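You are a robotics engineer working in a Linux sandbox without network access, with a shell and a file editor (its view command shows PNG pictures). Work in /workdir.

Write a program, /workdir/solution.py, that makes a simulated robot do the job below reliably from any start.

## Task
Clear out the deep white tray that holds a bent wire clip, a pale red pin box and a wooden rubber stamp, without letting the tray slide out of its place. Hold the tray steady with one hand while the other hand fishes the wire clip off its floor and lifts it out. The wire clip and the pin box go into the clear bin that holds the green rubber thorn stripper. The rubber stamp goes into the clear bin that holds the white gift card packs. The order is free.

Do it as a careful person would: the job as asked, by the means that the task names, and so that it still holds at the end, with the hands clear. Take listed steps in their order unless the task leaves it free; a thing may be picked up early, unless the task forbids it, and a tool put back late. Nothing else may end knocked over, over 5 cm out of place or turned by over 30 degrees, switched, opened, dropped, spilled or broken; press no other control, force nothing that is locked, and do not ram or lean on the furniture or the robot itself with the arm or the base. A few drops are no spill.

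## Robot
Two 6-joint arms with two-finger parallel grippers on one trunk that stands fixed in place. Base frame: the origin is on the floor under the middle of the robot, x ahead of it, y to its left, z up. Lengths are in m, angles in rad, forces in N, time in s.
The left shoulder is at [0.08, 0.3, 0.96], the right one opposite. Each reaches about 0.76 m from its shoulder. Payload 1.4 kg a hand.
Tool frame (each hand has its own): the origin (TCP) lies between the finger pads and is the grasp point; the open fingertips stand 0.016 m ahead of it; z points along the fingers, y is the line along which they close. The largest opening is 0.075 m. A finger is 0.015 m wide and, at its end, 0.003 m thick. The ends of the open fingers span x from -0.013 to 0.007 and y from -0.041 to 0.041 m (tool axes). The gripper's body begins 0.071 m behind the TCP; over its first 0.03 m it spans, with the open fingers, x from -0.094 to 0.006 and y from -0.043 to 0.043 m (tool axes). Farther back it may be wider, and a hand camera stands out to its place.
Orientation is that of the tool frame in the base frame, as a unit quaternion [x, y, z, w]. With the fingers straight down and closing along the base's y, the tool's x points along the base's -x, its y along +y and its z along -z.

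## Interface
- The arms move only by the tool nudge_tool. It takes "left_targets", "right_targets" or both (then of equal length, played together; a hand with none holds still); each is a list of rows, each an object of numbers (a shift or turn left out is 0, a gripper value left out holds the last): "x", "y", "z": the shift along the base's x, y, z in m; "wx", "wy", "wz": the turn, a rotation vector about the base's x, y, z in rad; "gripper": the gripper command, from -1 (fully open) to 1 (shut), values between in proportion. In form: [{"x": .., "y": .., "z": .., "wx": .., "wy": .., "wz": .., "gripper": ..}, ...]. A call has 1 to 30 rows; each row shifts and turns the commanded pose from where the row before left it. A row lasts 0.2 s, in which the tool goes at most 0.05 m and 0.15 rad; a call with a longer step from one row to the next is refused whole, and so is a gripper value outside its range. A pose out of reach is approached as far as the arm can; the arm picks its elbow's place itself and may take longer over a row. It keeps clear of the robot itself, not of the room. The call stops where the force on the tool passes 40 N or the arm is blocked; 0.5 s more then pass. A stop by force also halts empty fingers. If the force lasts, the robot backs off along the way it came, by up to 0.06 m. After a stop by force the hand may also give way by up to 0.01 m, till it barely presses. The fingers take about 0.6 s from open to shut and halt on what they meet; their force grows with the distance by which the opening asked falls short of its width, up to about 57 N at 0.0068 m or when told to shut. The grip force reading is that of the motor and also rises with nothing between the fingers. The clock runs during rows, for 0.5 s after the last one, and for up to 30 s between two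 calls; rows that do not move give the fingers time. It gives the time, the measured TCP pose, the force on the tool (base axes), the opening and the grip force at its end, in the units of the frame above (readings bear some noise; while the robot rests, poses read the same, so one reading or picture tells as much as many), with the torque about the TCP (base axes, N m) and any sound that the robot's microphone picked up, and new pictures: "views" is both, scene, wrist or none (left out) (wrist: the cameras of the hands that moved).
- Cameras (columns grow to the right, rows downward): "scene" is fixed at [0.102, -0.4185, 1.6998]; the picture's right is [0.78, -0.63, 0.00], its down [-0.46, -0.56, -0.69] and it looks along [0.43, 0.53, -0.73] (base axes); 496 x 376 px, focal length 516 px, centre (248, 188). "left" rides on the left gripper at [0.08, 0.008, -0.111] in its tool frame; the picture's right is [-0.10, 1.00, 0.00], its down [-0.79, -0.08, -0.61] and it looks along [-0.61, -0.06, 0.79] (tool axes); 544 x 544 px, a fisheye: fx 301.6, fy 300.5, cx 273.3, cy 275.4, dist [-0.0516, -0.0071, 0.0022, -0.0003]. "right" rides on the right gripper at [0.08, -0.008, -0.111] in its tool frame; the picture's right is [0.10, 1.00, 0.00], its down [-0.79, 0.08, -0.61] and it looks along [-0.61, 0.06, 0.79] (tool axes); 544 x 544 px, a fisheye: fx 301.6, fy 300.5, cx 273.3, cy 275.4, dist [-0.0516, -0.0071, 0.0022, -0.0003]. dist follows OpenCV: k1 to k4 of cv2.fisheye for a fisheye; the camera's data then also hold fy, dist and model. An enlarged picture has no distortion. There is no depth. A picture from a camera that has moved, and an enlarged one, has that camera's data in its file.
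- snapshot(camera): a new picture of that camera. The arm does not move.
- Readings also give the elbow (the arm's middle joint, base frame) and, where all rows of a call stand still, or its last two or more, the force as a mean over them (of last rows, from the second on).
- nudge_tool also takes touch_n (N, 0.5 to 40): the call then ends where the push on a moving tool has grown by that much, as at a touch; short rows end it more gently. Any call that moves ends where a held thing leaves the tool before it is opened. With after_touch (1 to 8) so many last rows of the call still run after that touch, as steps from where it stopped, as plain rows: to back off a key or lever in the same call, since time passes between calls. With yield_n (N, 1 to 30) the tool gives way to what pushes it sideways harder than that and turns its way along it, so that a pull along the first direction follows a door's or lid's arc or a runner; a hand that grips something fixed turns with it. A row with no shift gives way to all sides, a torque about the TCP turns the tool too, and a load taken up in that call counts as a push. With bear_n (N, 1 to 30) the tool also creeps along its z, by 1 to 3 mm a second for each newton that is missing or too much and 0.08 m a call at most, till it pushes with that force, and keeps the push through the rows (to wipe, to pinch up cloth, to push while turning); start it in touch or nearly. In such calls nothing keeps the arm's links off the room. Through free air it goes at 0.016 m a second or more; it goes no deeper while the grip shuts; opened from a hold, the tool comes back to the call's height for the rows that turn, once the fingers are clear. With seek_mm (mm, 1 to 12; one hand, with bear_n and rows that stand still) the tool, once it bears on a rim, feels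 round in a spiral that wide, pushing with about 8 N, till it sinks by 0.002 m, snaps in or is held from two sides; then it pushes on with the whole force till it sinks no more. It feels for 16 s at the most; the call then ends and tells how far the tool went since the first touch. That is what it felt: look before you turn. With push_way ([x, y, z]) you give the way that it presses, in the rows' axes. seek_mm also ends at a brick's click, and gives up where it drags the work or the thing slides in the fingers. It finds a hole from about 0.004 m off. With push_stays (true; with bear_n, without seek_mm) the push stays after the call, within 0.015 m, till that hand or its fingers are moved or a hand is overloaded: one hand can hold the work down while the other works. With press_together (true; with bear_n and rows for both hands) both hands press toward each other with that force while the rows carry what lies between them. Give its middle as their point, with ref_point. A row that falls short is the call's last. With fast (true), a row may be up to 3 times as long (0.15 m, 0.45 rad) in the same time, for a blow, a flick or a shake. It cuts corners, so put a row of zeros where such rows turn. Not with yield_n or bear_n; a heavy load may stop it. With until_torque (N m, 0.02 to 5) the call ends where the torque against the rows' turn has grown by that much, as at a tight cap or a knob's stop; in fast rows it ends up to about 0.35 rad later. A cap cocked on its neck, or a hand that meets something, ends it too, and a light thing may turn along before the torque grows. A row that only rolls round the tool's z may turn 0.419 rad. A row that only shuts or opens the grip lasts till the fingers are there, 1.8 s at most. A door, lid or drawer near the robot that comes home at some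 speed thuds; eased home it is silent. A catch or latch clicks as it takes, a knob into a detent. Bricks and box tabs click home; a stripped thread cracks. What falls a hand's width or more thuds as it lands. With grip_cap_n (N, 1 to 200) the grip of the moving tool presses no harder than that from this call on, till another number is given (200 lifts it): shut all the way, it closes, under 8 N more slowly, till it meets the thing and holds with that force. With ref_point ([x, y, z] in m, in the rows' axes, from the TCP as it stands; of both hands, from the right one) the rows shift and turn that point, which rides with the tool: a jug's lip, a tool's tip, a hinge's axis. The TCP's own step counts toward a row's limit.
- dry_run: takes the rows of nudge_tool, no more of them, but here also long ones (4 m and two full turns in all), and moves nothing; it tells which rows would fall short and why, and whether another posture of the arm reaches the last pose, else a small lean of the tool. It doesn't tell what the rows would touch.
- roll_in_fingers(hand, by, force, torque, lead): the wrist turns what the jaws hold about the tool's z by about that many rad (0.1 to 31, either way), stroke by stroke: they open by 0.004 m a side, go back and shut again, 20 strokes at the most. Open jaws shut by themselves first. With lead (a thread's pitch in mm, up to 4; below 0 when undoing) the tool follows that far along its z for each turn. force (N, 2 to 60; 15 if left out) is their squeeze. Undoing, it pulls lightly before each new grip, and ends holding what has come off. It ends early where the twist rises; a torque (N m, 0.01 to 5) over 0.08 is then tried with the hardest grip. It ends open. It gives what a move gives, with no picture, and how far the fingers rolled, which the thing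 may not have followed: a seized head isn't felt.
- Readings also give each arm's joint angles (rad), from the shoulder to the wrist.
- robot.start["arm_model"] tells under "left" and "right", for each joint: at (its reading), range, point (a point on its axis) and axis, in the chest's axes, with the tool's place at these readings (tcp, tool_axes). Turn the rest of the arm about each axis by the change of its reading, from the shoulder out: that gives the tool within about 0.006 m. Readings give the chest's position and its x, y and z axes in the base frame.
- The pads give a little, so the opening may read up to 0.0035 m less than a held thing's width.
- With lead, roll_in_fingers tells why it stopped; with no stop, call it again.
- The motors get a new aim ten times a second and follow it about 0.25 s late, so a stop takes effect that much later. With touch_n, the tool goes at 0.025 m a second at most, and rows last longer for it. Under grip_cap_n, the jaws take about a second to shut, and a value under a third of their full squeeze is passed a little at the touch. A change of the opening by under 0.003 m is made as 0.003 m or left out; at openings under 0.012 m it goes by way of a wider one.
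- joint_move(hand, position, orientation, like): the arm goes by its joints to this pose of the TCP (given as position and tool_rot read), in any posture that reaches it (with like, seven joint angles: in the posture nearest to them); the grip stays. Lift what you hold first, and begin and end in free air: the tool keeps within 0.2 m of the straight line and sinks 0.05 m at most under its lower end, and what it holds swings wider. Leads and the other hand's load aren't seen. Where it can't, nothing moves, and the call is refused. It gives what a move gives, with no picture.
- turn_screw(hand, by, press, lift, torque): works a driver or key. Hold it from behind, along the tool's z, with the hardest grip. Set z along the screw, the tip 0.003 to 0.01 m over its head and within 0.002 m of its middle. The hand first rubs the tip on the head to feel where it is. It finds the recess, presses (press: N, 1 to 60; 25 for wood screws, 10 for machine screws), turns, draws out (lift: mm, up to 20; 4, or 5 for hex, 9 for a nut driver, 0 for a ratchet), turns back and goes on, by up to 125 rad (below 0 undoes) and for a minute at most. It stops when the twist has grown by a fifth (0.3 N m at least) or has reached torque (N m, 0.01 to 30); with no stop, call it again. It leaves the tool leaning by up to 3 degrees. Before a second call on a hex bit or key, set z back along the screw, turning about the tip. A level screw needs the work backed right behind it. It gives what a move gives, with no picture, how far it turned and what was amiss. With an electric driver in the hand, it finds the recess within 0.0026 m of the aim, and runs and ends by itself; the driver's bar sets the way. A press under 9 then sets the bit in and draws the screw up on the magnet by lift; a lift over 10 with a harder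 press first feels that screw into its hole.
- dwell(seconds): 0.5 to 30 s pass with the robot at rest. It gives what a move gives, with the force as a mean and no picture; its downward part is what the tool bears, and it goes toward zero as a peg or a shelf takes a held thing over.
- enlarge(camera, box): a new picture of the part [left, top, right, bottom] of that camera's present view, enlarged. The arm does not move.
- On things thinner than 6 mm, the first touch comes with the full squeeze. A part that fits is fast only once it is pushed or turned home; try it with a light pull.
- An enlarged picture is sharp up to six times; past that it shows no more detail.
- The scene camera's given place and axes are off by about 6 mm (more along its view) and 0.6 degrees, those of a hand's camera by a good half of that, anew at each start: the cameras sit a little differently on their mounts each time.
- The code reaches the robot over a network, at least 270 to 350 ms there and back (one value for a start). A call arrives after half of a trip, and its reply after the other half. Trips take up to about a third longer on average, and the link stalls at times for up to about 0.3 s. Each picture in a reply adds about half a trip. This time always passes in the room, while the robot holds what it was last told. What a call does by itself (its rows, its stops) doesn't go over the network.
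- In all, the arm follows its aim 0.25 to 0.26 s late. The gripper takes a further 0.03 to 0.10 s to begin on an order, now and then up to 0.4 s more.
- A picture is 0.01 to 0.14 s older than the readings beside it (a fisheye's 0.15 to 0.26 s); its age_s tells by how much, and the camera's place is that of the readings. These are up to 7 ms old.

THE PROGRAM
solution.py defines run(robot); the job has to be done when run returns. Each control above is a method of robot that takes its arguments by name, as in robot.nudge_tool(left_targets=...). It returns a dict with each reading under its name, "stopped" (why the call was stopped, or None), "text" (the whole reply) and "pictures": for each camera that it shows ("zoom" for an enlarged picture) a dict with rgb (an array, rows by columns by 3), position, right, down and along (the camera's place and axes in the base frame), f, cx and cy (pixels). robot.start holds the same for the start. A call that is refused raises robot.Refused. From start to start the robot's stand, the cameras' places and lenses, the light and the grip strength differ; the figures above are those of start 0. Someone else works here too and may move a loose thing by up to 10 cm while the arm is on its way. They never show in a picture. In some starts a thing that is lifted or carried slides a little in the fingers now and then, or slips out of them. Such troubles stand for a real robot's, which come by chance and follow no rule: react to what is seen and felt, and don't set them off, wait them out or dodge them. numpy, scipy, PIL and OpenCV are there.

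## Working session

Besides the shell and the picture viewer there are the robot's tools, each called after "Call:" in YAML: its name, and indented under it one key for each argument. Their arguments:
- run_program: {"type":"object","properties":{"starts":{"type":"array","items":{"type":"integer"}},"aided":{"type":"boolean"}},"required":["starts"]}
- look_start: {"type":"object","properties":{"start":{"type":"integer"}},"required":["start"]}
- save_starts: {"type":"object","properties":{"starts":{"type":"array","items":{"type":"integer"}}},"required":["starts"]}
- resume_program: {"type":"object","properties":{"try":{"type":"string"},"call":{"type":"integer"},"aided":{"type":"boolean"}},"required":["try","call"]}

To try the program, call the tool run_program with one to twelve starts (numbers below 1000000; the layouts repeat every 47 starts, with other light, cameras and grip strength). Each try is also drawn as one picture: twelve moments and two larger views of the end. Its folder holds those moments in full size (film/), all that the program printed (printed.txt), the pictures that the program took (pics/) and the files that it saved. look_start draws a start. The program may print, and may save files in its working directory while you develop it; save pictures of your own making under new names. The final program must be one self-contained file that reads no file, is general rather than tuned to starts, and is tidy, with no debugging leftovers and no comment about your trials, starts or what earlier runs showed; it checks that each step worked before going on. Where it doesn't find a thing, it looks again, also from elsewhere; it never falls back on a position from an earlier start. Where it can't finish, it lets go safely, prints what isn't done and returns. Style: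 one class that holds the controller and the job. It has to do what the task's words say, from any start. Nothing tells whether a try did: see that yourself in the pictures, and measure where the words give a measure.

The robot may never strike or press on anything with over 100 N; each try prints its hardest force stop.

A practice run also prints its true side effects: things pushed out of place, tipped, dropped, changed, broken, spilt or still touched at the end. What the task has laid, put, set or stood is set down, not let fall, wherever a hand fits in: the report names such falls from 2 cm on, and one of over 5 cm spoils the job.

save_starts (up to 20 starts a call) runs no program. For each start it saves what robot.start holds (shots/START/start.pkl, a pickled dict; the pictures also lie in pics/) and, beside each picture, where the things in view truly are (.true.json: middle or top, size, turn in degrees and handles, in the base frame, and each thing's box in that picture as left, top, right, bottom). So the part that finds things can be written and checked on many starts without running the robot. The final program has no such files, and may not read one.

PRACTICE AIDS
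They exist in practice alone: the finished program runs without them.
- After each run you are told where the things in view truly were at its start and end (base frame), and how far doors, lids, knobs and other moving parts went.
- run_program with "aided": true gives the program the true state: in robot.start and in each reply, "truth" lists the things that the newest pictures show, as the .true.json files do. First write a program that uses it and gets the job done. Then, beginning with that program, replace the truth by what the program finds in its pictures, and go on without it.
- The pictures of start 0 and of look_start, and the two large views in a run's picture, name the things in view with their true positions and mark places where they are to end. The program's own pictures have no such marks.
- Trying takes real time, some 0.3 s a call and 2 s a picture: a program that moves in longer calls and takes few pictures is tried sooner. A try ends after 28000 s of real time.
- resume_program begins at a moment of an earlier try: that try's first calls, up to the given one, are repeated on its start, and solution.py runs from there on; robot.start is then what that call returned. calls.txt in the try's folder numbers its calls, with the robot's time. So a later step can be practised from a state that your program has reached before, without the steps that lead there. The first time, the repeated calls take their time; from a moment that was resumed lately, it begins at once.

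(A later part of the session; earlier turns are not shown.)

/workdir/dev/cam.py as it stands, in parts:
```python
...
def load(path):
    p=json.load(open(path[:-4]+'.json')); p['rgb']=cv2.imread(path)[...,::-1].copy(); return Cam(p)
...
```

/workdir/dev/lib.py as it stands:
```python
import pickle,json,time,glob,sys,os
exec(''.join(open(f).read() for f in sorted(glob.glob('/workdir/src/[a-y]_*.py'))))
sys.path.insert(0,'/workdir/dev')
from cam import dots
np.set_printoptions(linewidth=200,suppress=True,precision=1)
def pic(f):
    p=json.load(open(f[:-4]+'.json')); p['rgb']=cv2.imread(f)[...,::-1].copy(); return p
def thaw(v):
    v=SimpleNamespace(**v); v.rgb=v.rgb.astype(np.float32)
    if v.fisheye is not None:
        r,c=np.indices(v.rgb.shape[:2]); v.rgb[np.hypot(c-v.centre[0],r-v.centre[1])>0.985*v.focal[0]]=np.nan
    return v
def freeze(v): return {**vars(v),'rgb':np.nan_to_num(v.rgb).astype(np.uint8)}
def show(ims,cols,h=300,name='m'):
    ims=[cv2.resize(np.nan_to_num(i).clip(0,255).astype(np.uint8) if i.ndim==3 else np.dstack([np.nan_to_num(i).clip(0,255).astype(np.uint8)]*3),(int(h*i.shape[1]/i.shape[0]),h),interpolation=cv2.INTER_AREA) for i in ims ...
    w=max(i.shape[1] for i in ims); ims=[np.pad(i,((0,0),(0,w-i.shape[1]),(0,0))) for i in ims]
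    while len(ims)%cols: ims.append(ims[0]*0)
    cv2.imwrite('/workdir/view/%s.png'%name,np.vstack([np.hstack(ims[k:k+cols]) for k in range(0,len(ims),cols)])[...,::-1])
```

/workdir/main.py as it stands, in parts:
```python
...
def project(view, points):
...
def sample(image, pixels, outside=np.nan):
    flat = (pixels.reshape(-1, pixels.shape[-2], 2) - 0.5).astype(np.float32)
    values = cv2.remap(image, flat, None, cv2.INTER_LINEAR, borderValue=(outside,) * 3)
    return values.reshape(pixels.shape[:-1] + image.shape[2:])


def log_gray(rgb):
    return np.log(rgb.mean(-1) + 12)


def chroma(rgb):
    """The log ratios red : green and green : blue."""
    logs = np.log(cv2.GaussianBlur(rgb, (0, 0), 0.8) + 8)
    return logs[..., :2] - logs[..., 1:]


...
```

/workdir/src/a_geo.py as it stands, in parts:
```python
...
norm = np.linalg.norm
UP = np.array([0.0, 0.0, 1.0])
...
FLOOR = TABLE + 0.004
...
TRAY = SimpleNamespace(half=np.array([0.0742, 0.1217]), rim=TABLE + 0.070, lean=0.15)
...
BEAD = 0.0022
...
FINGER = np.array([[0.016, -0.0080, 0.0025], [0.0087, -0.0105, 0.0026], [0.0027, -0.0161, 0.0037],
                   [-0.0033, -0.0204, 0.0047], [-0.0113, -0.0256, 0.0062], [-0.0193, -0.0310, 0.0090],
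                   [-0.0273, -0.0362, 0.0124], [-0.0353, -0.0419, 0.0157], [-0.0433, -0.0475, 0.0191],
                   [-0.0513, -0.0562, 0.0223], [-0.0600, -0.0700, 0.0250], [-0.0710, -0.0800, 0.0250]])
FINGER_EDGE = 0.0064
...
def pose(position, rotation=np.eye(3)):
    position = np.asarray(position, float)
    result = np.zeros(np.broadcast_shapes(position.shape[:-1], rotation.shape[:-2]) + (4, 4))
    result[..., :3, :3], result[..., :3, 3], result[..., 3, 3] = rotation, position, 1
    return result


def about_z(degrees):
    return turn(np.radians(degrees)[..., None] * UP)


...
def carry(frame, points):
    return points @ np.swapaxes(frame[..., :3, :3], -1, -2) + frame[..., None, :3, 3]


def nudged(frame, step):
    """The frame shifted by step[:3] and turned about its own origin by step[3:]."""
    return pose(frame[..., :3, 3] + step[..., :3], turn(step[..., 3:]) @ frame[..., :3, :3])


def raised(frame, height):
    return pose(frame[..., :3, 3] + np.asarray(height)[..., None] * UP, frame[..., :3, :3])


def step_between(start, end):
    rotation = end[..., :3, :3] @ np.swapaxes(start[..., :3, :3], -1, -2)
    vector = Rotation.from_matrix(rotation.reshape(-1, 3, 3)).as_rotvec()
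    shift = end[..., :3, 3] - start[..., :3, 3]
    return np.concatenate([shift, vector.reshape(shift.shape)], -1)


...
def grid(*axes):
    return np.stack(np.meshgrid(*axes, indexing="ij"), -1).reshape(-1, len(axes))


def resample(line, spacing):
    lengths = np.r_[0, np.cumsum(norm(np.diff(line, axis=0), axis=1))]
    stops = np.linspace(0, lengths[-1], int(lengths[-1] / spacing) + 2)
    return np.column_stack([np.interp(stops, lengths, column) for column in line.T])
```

View /workdir/view/m.png

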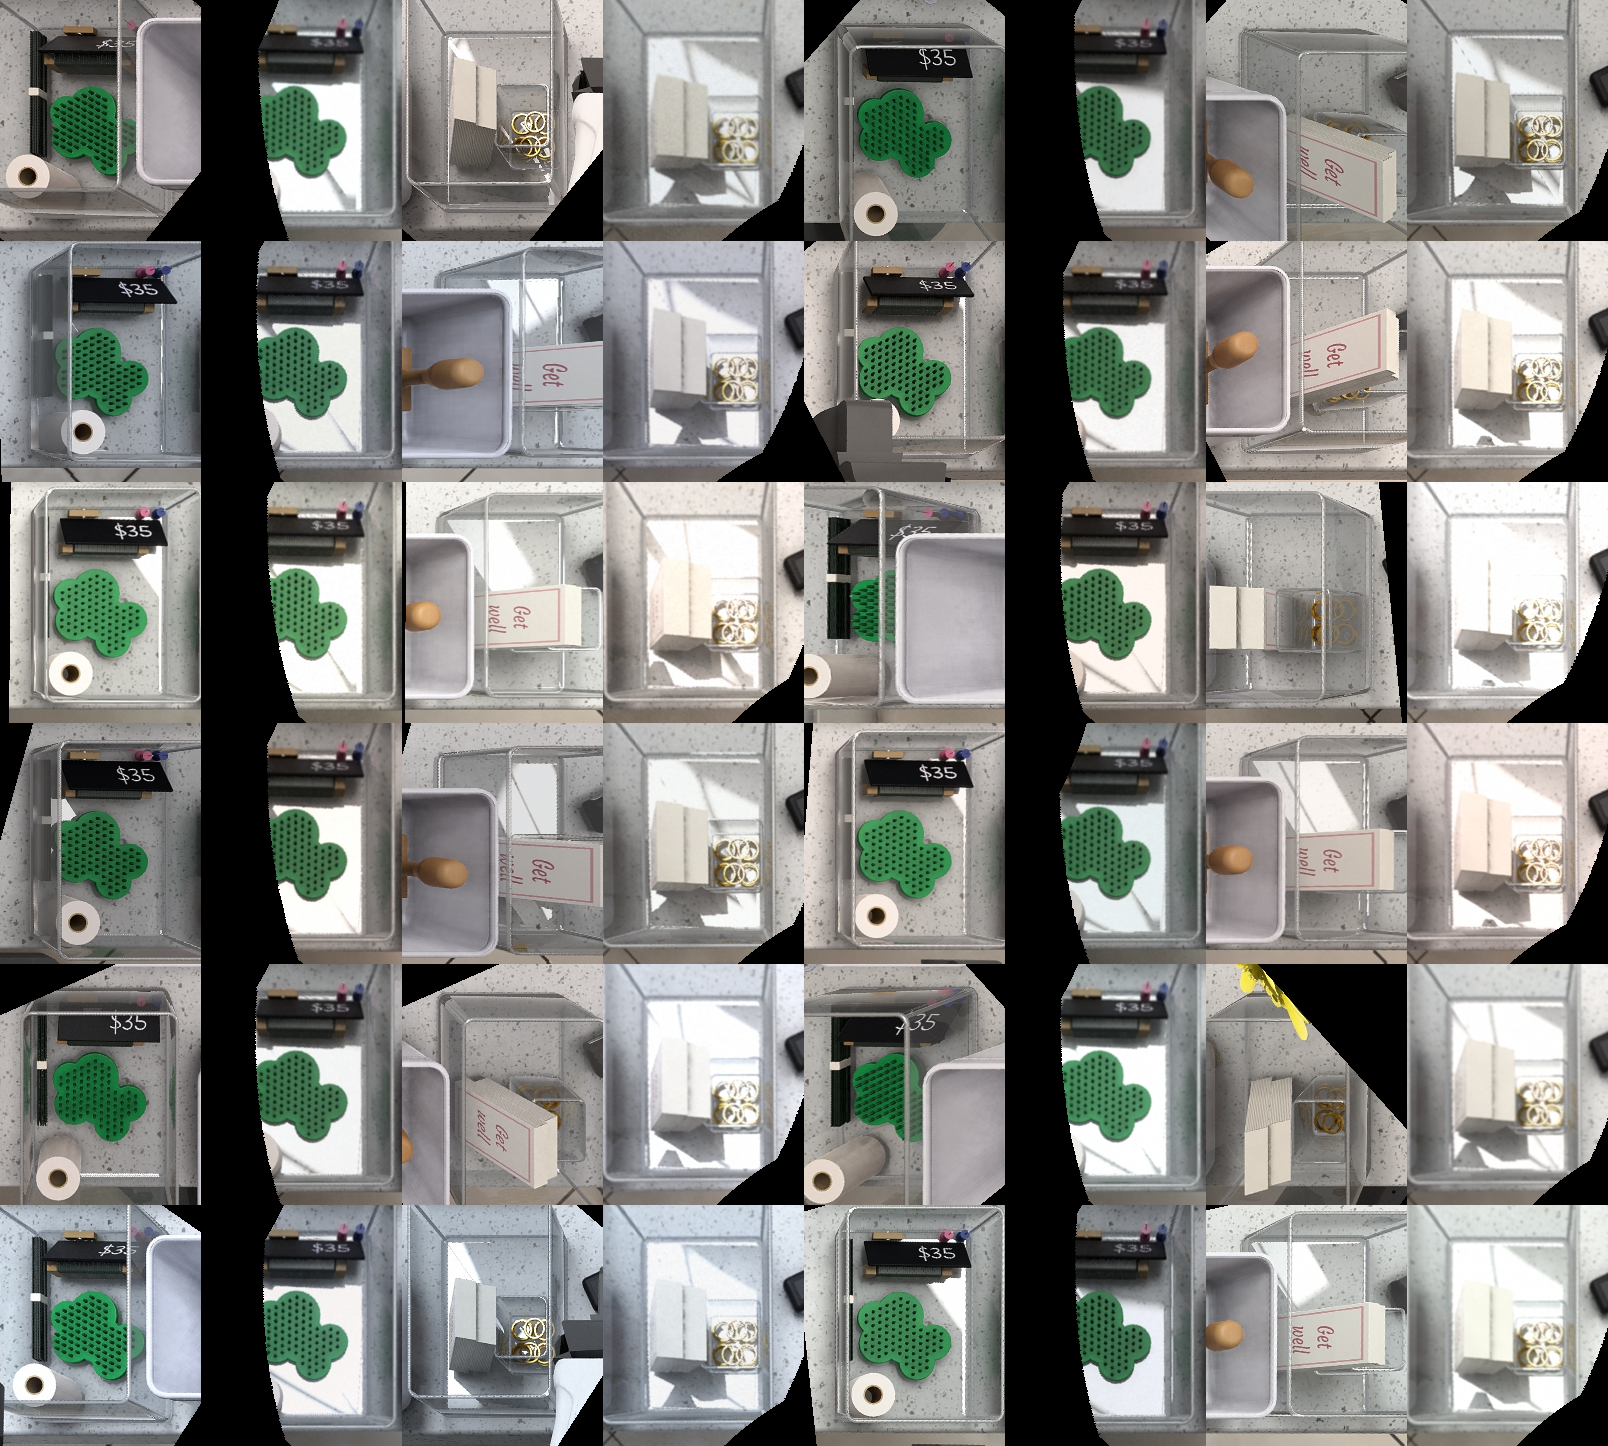

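```bash
cd /workdir; cp -r src src_old; cat > src/b_things.py <<'E'
# ---------------------------------------------------------------- shapes, as points on them

def block(half, centre=(0, 0, 0)):
    """Rows of a surface point and the normal times the area that it stands for."""
    points = grid(*[np.linspace(-h, h, int(h / 0.0028) + 1) for h in half])
    faces = []
    for axis in range(3):
        face = points[np.abs(points[:, axis]) > half[axis] - 1e-6]
        share = 0.5 ** (np.abs(face) > np.array(half) - 1e-6).sum(1)
        share *= np.sign(face[:, axis]) * 8 * np.prod(half) / half[axis] / share.sum()
        faces.append(np.hstack([face + centre, share[:, None] * np.eye(3)[axis]]))
    return np.vstack(faces)


def lathe(profile, count=16):
    """As block, for a round thing about the z axis with this (radius, height) profile."""
    line = resample(np.insert(np.array(profile, float), 1, 0, 1), 0.004)
    normals = np.cross([0, 1, 0], np.gradient(line, axis=0)) * line[:, :1] * 2 * np.pi / count
    turns = pose(np.zeros(3), about_z(np.arange(count) * 360 / count))
    return np.concatenate([carry(turns, line), carry(turns, normals)], -1).reshape(-1, 6)


def resting_poses(points):
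    """The poses in which a thing with its weight at the origin lies on the plane z = 0."""
    planes = ConvexHull(points).equations
    poses = []
    for *normal, offset in planes:
        normal = np.array(normal)
        stable = (planes[:, :3] @ (-offset * normal) + planes[:, 3]).max() < 1e-5
        if stable and all(other[2, :3] @ normal > -0.97 for other in poses):
            poses.append(pose(-offset * UP, Rotation.align_vectors([-UP], [normal])[0].as_matrix()))
    return np.array(poses)


def make_thing(name, colour, skin, holds, middle, squeeze, radius=0.0):
    """Holds are the places to grip; middle is the centre of weight, which becomes the origin."""
    skin = np.random.default_rng(0).permutation(skin)
    points = skin[:, :3] - middle
    return SimpleNamespace(
        name=name, colour=colour, points=points, facets=skin[:, 3:], corners=points[ConvexHull(points).vertices],
        holds=np.array(holds) - middle, rests=raised(resting_poses(points), radius),
        squeeze=squeeze, radius=radius, frame=None)


def pin_box():
    holds = np.vstack([np.zeros((1, 3)), 0.007 * np.eye(3), -0.007 * np.eye(3)])
    return make_thing("pin box", "red", block([0.05, 0.02, 0.02]), holds, np.zeros(3), 15)


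def rubber_stamp():
    handle = lathe([(0.0105, 0.020), (0.007, 0.028), (0.007, 0.044), (0.0135, 0.052), (0.0135, 0.070),
                    (0.008, 0.0775), (0.002, 0.078)])
    skin = np.vstack([block([0.031, 0.015, 0.0095], [0, 0, 0.0095]), handle])
    holds = [[0, 0, height] for height in (0.010, 0.034, 0.058, 0.063)]
    return make_thing("rubber stamp", "wood", skin, holds, np.array([0, 0, 0.026]), 25)


def wire_clip():
    line = 0.001 * np.array([
        [33, 91, 5], [28, 86, 8], [22, 82, 12], [15, 78, 16.5], [9, 74.5, 21], [1.5, 74, 24], [-6.5, 76.5, 24],
        [-13, 79.5, 20], [-18.5, 83, 14.5], [-18.5, 81, 8], [-13, 75, 6], [-7.5, 68.5, 6.5], [-2.5, 62, 8],
        [1.5, 54.5, 7.5], [4.5, 46.5, 6], [6, 38.5, 5.7], [5.5, 30, 5.7], [1.5, 23, 6.2], [-6, 24, 6.7],
        [-10, 31.5, 7], [-10.5, 39.5, 8], [-8, 47, 10], [-3.5, 54, 12.5], [1, 61, 14], [3.5, 69, 13.5],
        [3, 77, 11.5], [0, 84, 8]])
    points = resample(line, 0.002)
    return make_thing("wire clip", "wire", points, points[::2], points.mean(0), 25, radius=0.0016)


def hand_points(openings):
    """For each opening: points on the fingers, the gripper's body and the camera with its boom."""
    finger = []
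    for z, sloping, thickness in resample(FINGER, 0.008):
        across = np.linspace(sloping, FINGER_EDGE, int((FINGER_EDGE - sloping) / 0.012) + 2)
        finger += [[x, thickness, z] for x in across] + [[FINGER_EDGE, 0, z], [FINGER_EDGE, thickness / 2, z]]
    finger = np.array(finger) + np.asarray(openings)[..., None, None] * [0, 0.5, 0]
    body = np.vstack([grid(np.linspace(-0.094, 0.006, 8), np.linspace(-0.047, 0.047, 9), [-0.072]),
                      grid([-0.075, -0.012], [-0.03, 0, 0.03], np.linspace(-0.16, -0.09, 5)),
                      grid(np.linspace(-0.01, 0.07, 10), [-0.012, 0.012], [-0.116]),
                      grid(np.linspace(0.072, 0.106, 4), np.linspace(-0.024, 0.024, 5), [-0.108, -0.124, -0.14])])
    body = np.broadcast_to(body, finger.shape[:-2] + body.shape)
    return np.concatenate([finger, finger * [1, -1, 1], body], -2)


E
cat > dev/v2.py <<'E'
exec(open('/workdir/dev/lib.py').read())
V=pickle.load(open('dev/V.pkl','rb'))
def ramp(v,a,b): return np.clip((v-a)/(b-a),0,1)
def colours(view):
    rg,gb=np.moveaxis(chroma(view.rgb)-view.cast,-1,0)
    red=ramp(rg-1.5*np.maximum(gb,0),.08,.2)
    wood=ramp(np.minimum(rg*1.25,gb),.12,.2)*ramp(gb-2.5*rg,.1,0)*(1-red)
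    green=ramp(-rg,.15,.3)
    return red,wood,green
ims=[]
for k in list(V)[:12:2]:
    d=V[k]
    for v in (d['zoom'][0],d['left'][0],d['left'][5],d['right'][2]):
        v=thaw(v); r,w,g=colours(v)
        ims+= [v.rgb,np.dstack([r+w,g+w,0*g])*255]
show(ims,8,230)
for t in (pin_box(),rubber_stamp(),wire_clip()): print(len(t.points),len(t.corners),len(t.rests),norm(t.facets,axis=1).sum()*1e4 if t.facets.size else 0)
E
python3 dev/v2.py
```

```text
704 8 6 192.00000000000003
592 72 6 114.71872284865339
109 26 3 0
```

View /workdir/view/m.png

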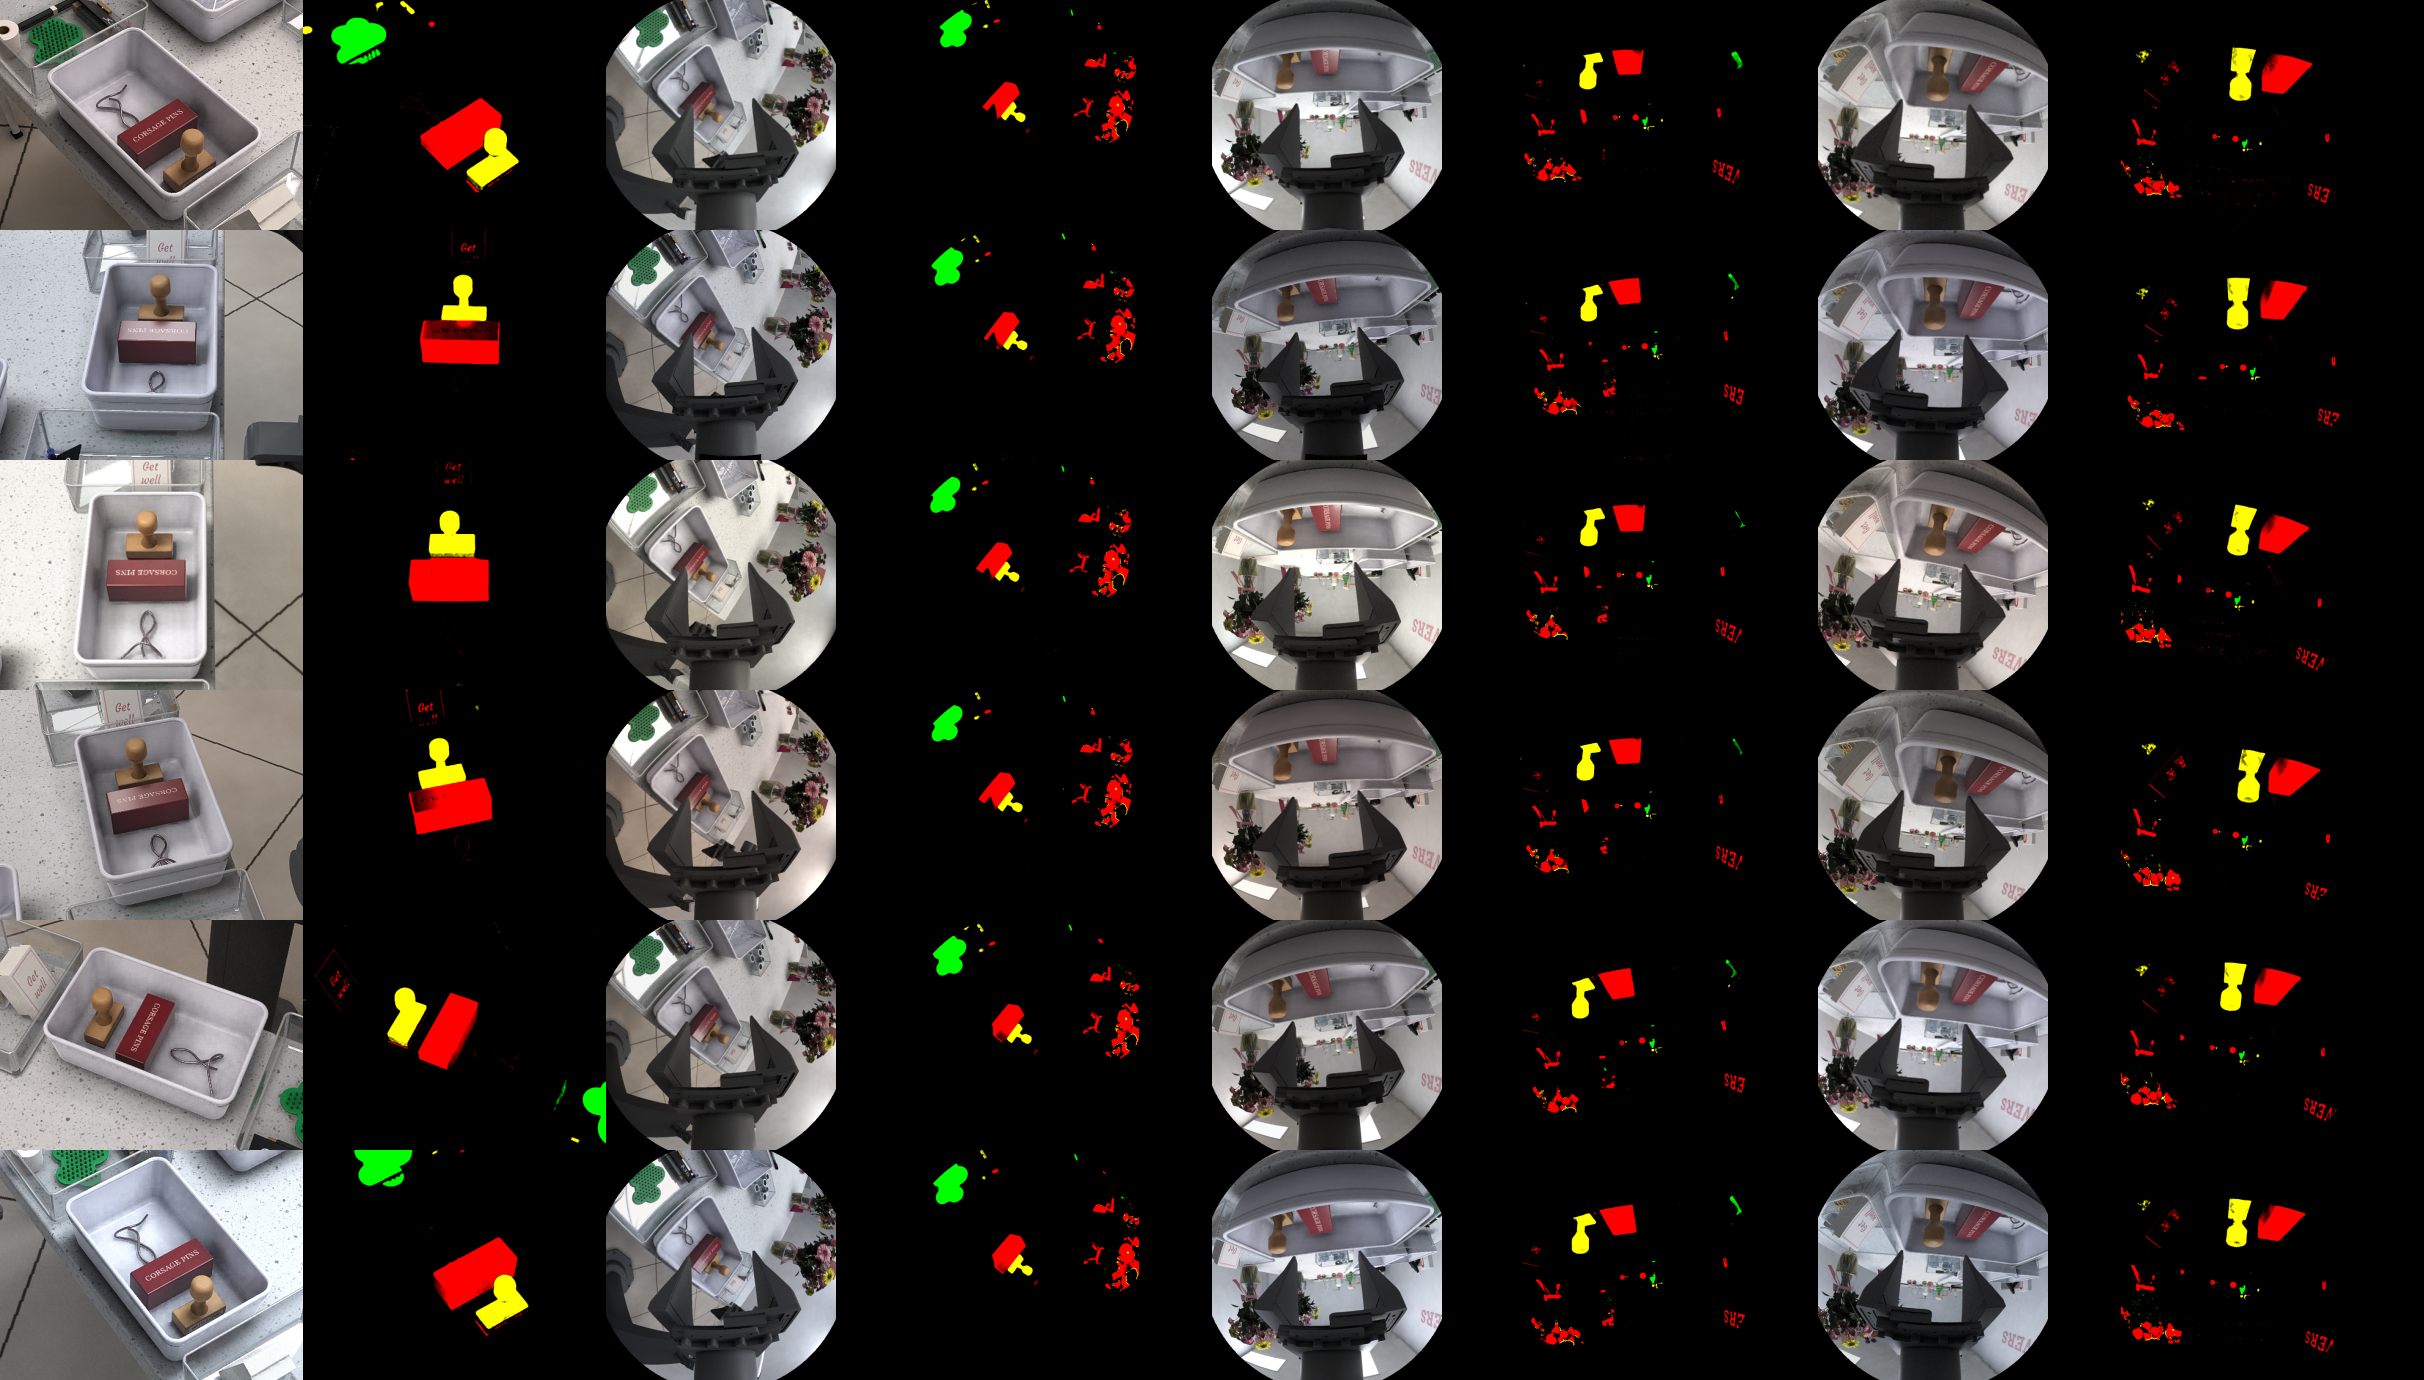

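```bash
cd /workdir; sed -i 's/+ planes\[:, 3\]).max() < 1e-5/+ planes[:, 3]).max() < 2e-4/' src/b_things.py
cat > src/c_things.py <<'E'
# ---------------------------------------------------------------- finding things in pictures

def ramp(values, low, high):
    return np.clip((values - low) / (high - low), 0, 1)


def colours(view):
    """For each pixel, from 0 to 1: how red, wooden, green, tinted at all, and light it is."""
    rg, gb = np.moveaxis(chroma(view.rgb) - view.cast, -1, 0)
    gray = view.rgb.mean(-1)
    redness, brownness = rg - 1.5 * np.maximum(gb, 0), np.minimum(1.25 * rg, gb)
    red = ramp(redness, 0.1, 0.3)
    maps = dict(red=red, wood=ramp(brownness, 0.1, 0.2) * ramp(gb - 2.5 * rg, 0.1, 0) * (1 - red),
                green=ramp(-rg, 0.15, 0.3), tinted=ramp(np.abs(rg), 0.06, 0.14),
                light=ramp(gray / np.nanpercentile(gray, 85), 0.35, 0.5))
    return {name: np.nan_to_num(values).astype(np.float32) for name, values in maps.items()}


def evidence_of(thing, view, scale):
    """Above 0 where the picture looks like the thing, below 0 where it shows bare ground (scale: px per m)."""
    maps = colours(view)
    bare = maps["light"] * (1 - maps["tinted"])
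    if thing.colour != "wire":
        return maps[thing.colour] - 0.8 * bare
    gray = np.nan_to_num(cv2.GaussianBlur(log_gray(view.rgb), (0, 0), 0.3 * thing.radius * scale))
    size = int(5 * thing.radius * scale + 2) | 1
    depth = cv2.morphologyEx(gray, cv2.MORPH_BLACKHAT, cv2.getStructuringElement(cv2.MORPH_ELLIPSE, (size, size)))
    line = np.tanh(depth / 0.3) * (gray > 0) * (1 - np.maximum(maps["red"], maps["green"]))
    return line - 0.3 * bare * (1 - line)


def inside(container, points, margin=0.0):
    local = (points - container.frame[:3, 3]) @ container.frame[:3, :2]
    return (np.abs(local) < container.half - margin).all(-1)


def behind_wall(tray, eye, points):
    depth = tray.rim - points[..., 2:]
    crossing = points + (eye - points) * depth / np.maximum(eye[2] - points[..., 2:], 1e-3)
    return (depth[..., 0] > 0) & (inside(tray, points) != inside(tray, crossing, BEAD))


def fit_thing(thing, views, seeds, penalty, tray, rng):
    """The pose near one of the seeds in which the thing's outline best matches the views.

    Its match is about 1 for each view that shows all of the thing there.
    """
    def match(frames, images, count):
        points, total = carry(frames, thing.points[:count]), 0
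        for view, image, distance in zip(views, images, distances):
            eye = view.frame[:3, 3]
            values = sample(image, project(view, points), 0) * ~behind_wall(tray, eye, points)
            if thing.facets.size:
                rays, facets = (points - eye) @ frames[:, :3, :3], thing.facets[:count]
                values = values * np.abs((rays * facets).sum(-1)) * (rays ** 2).sum(-1) ** -1.5
                values *= 2 * distance ** 2 / norm(facets, axis=1).mean()
            total = total + values.mean(-1)
        return total

    def rate(frames, images, count, weight):
        parts = np.array_split(frames, len(frames) // 2000 + 1)
        return np.concatenate([match(part, images, count) - weight * penalty(part) for part in parts])

    frames = seeds
    for blur, count, keep in ((0.005, 40, 150), (0.003, 80, 30), (0.0015, 300, 6), (0.0007, 800, 1)):
        distances = [norm(view.frame[:3, 3] - np.median(frames[:, :3, 3], 0)) for view in views]
        images = []
        for view, distance in zip(views, distances):
            scale = view.focal[0] / distance
            image = evidence_of(thing, view, scale)
            if thing.colour == "wire":
                image = ndimage.maximum_filter(image, int(blur * scale) | 1)
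            images.append(cv2.GaussianBlur(image, (0, 0), 0.7 * blur * scale))
        scores = rate(frames, images, count, len(views))
        order = np.argsort(-scores)[:keep]
        frames, scores = frames[order], scores[order]
        for shrink in np.geomspace(1.2, 0.3, 8 if keep > 1 else 16):
            steps = rng.normal(size=(len(frames), max(12, 60 // keep), 6)) * shrink * blur * np.repeat([1, 25], 3)
            steps[:, ::2, 2:5] = 0
            steps[:, 0] = 0
            trials = nudged(frames[:, None], steps)
            scores = rate(trials.reshape(-1, 4, 4), images, count, len(views)).reshape(len(frames), -1)
            frames = trials[np.arange(len(frames)), scores.argmax(1)]
    return SimpleNamespace(frame=frames[0], match=match(frames, images, count)[0])


def lying_poses(thing, places, yaws):
    turned = pose(np.zeros(3), about_z(yaws))[:, None] @ thing.rests
    return (pose(places)[:, None] @ turned.reshape(-1, 4, 4)).reshape(-1, 4, 4)


def underside(thing, frames):
    return carry(frames, thing.corners)[..., 2].min(-1) - thing.radius


def lean_of(thing, frames):
    """The angle (rad) from the nearest of the thing's resting poses."""
    return np.arccos(np.minimum((frames[..., 2, :3] @ thing.rests[:, 2, :3].T).max(-1), 1))


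E
cat > dev/v3.py <<'E'
exec(open('/workdir/dev/lib.py').read())
V=pickle.load(open('dev/V.pkl','rb'))
rng=np.random.default_rng(0)
things=dict(box=pin_box(),stamp=rubber_stamp(),clip=wire_clip())
print([len(t.rests) for t in things.values()])
name=sys.argv[1]; t=things[name]; which=sys.argv[2].split(',')
for k,d in V.items():
    tray=SimpleNamespace(**vars(TRAY),frame=pose([.54,d['y0'],.97]))
    truth=dict(box=[.54,d['y0']-.015,.924],stamp=[.54,d['y0']-.075,.93],clip=[.5406,d['y0']+.0625,.9113])[name]
    places=carry(tray.frame,grid(np.arange(-.055,.056,.01),np.arange(-.1,.101,.01),[FLOOR-.97]))
    def pen(F):
        gap=underside(t,F)-FLOOR
        return .08*np.tanh(lean_of(t,F)/.12)+.08*np.tanh(np.abs(gap)/.005)+20*np.maximum(-gap-.002,0)
    out=[]
    for w in which:
        views=[thaw(d[dict(z='zoom',l='left',r='right')[w[i]]][int(w[i+1])]) for i in range(0,len(w),2)]
        t0=time.time()
        f=fit_thing(t,views,lying_poses(t,places,np.arange(0,360,15.)),pen,tray,rng)
        e=(f.frame[:3,3]-truth)*1e3
        a=np.degrees(np.arcsin(abs(f.frame[1,0]))) if name!='clip' else np.degrees(norm(step_between(np.eye(4),f.frame)[3:]))
        out.append('%s m%.2f %5.1f %5.1f %5.1f a%.0f l%.0f t%.1f'%(w,f.match,*e,a,np.degrees(lean_of(t,f.frame)),time.time()-t0))
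    print(k,' | '.join(out),flush=True)
E
(python3 dev/v3.py box z0,z0l0,z0l0l5 > /tmp/a.txt &  python3 dev/v3.py clip z0,z0l0,z0l0l1 > /tmp/b.txt; wait); cat /tmp/a.txt /tmp/b.txt
```

```text
[6, 6, 3]
0 z0 m0.91   1.8  -1.8   0.0 a0 l0 t0.7 | z0l0 m1.87   1.9  -2.0   0.0 a0 l0 t1.2 | z0l0l5 m2.16   1.7  -2.0   0.0 a0 l0 t1.8
1 z0 m0.99  -0.6  -2.8   0.0 a1 l0 t0.6 | z0l0 m1.85   0.2  -2.7   0.0 a0 l0 t1.2 | z0l0l5 m2.15   0.1  -2.4   0.0 a1 l0 t1.8
11 z0 m0.57   1.8   2.0   0.0 a1 l0 t0.6 | z0l0 m1.44   4.0  -0.8   0.0 a4 l0 t1.2 | z0l0l5 m1.73   2.1  -2.1   0.0 a1 l0 t1.8
13 z0 m1.07   4.6  -2.7   0.0 a0 l0 t0.6 | z0l0 m1.89   4.6  -3.0   0.0 a0 l0 t1.2 | z0l0l5 m2.19   3.2  -2.2   0.0 a0 l0 t1.7
19 z0 m1.05  -2.8  -1.4   0.0 a0 l0 t0.5 | z0l0 m2.01  -1.3  -2.2   0.0 a1 l0 t1.2 | z0l0l5 m2.34   1.8  -1.8   0.0 a0 l0 t1.7
20 z0 m0.86  -3.6  -3.0   0.0 a0 l0 t0.5 | z0l0 m1.73   1.0  -2.9   0.0 a0 l0 t1.2 | z0l0l5 m2.04   0.9  -2.8   0.0 a0 l0 t1.6
21 z0 m0.88  -2.7   0.2   0.0 a4 l0 t0.5 | z0l0 m1.83   3.1  -2.6   0.0 a0 l0 t1.1 | z0l0l5 m2.12   2.8  -2.4   0.0 a0 l0 t1.6
24 z0 m0.94  -0.2  -2.6   0.0 a0 l0 t0.5 | z0l0 m1.88   3.5  -2.7   0.0 a0 l0 t1.2 | z0l0l5 m2.18   2.2  -2.4   0.0 a1 l0 t1.8
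26 z0 m0.74   0.6  -3.4   0.0 a0 l0 t0.6 | z0l0 m1.63   2.8  -3.2   0.0 a0 l0 t1.3 | z0l0l5 m1.99   2.5  -2.6   0.0 a2 l0 t1.8
4 z0 m0.84  -1.2  -2.1   0.0 a0 l0 t0.6 | z0l0 m1.74   1.7  -2.4   0.0 a0 l0 t1.3 | z0l0l5 m2.10   1.9  -2.0   0.0 a0 l0 t1.9
6 z0 m0.89   4.4  -1.7   0.0 a0 l0 t0.6 | z0l0 m1.83   4.5  -2.3   0.0 a1 l0 t1.3 | z0l0l5 m2.18   4.3  -1.9   0.0 a0 l0 t1.8
9 z0 m1.06   3.5  -2.3   0.0 a0 l0 t0.6 | z0l0 m1.94   3.3  -2.4   0.0 a1 l0 t1.2 | z0l0l5 m2.29   3.0  -2.1   0.0 a0 l0 t1.8
[6, 6, 3]
0 z0 m0.79  -1.7  -1.0  -0.4 a2 l0 t0.4 | z0l0 m1.55  -1.3  -0.1  -1.3 a2 l0 t0.7 | z0l0l1 m2.28  -1.3  -0.3  -1.5 a2 l0 t1.1
1 z0 m0.80   0.1   0.3  -0.4 a2 l0 t0.3 | z0l0 m1.53  -1.0   0.1  -0.5 a1 l0 t0.7 | z0l0l1 m2.36  -1.2  -0.6  -1.7 a1 l0 t1.1
11 z0 m0.39  -3.5 -157.8   2.3 a158 l0 t0.3 | z0l0 m0.70  -7.9 -135.9   2.6 a168 l0 t0.7 | z0l0l1 m1.90  -1.3  -0.2  -0.9 a1 l0 t1.0
13 z0 m0.75  -1.1  -0.7  -0.4 a1 l0 t0.3 | z0l0 m1.52  -1.1   0.3  -0.4 a1 l0 t0.7 | z0l0l1 m2.28  -1.5  -0.2  -0.4 a1 l0 t1.1
19 z0 m0.83  -0.6   0.2  -0.4 a1 l0 t0.3 | z0l0 m1.62  -1.0   0.2  -0.4 a1 l0 t0.7 | z0l0l1 m2.43  -0.8  -0.7  -1.5 a1 l0 t1.1
20 z0 m0.64  -1.7  -1.5  -0.4 a2 l0 t0.3 | z0l0 m1.42  -1.3  -0.5  -0.7 a1 l0 t0.7 | z0l0l1 m2.26  -1.6  -0.6  -1.0 a1 l0 t1.0
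21 z0 m0.47  -8.3 -132.8   2.6 a168 l0 t0.3 | z0l0 m1.35  -1.5   0.2  -0.4 a1 l0 t0.7 | z0l0l1 m2.08  -1.6   0.2  -0.4 a1 l0 t1.1
24 z0 m0.79  -0.7  -0.6  -0.4 a1 l0 t0.3 | z0l0 m1.49   0.2   0.5  -0.4 a1 l0 t0.7 | z0l0l1 m2.21   0.1  -0.6  -1.9 a2 l0 t1.0
26 z0 m0.82   0.5  -0.1  -0.4 a2 l0 t0.3 | z0l0 m1.58  -1.0  -0.1  -0.4 a1 l0 t0.6 | z0l0l1 m2.44  -1.4  -0.6  -1.3 a1 l0 t1.0
4 z0 m0.71   0.7  -2.2  -0.4 a1 l0 t0.3 | z0l0 m1.43  -0.7  -0.3  -1.3 a1 l0 t0.6 | z0l0l1 m2.33  -0.5  -0.8  -2.1 a1 l0 t1.0
6 z0 m0.84  -1.2  -1.3  -0.4 a2 l0 t0.3 | z0l0 m1.62  -0.5  -0.6  -0.7 a1 l0 t0.6 | z0l0l1 m2.44  -0.5  -0.7  -1.4 a1 l0 t1.0
9 z0 m0.85  -0.6  -0.1  -0.4 a1 l0 t0.3 | z0l0 m1.66  -0.9  -0.1  -0.4 a1 l0 t0.6 | z0l0l1 m2.47  -1.1  -0.4  -1.0 a1 l0 t1.0
```

```bash
cd /workdir; cat > dev/v4.py <<'E'
exec(open('/workdir/dev/lib.py').read())
V=pickle.load(open('dev/V.pkl','rb'))
t=pin_box(); ims=[]
for k in (0,13,24,26):
    d=V[k]; c=np.array([.54,d['y0']-.015,.924])
    for v in (d['zoom'][0],d['left'][0],d['left'][5]):
        v=thaw(v); e=evidence_of(t,v,1000)
        p=project(v,carry(pose(c),t.corners)); m=p.mean(0); r=int(np.abs(p-m).max()+15); x,y=int(m[0])-r,max(int(m[1])-r,0)
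        for im in (np.nan_to_num(v.rgb),np.dstack([e*127+127]*3)):
            s=400/(2*r); im=cv2.resize(im[y:y+2*r,x:x+2*r],None,fx=s,fy=s)
            cv2.polylines(im,[cv2.convexHull(((p-[x,y])*s).astype(np.int32))],True,(0,255,0),1); ims.append(im[:400,:400])
show(ims,6,330)
E
python3 dev/v4.py
```

```text
(no output)
```

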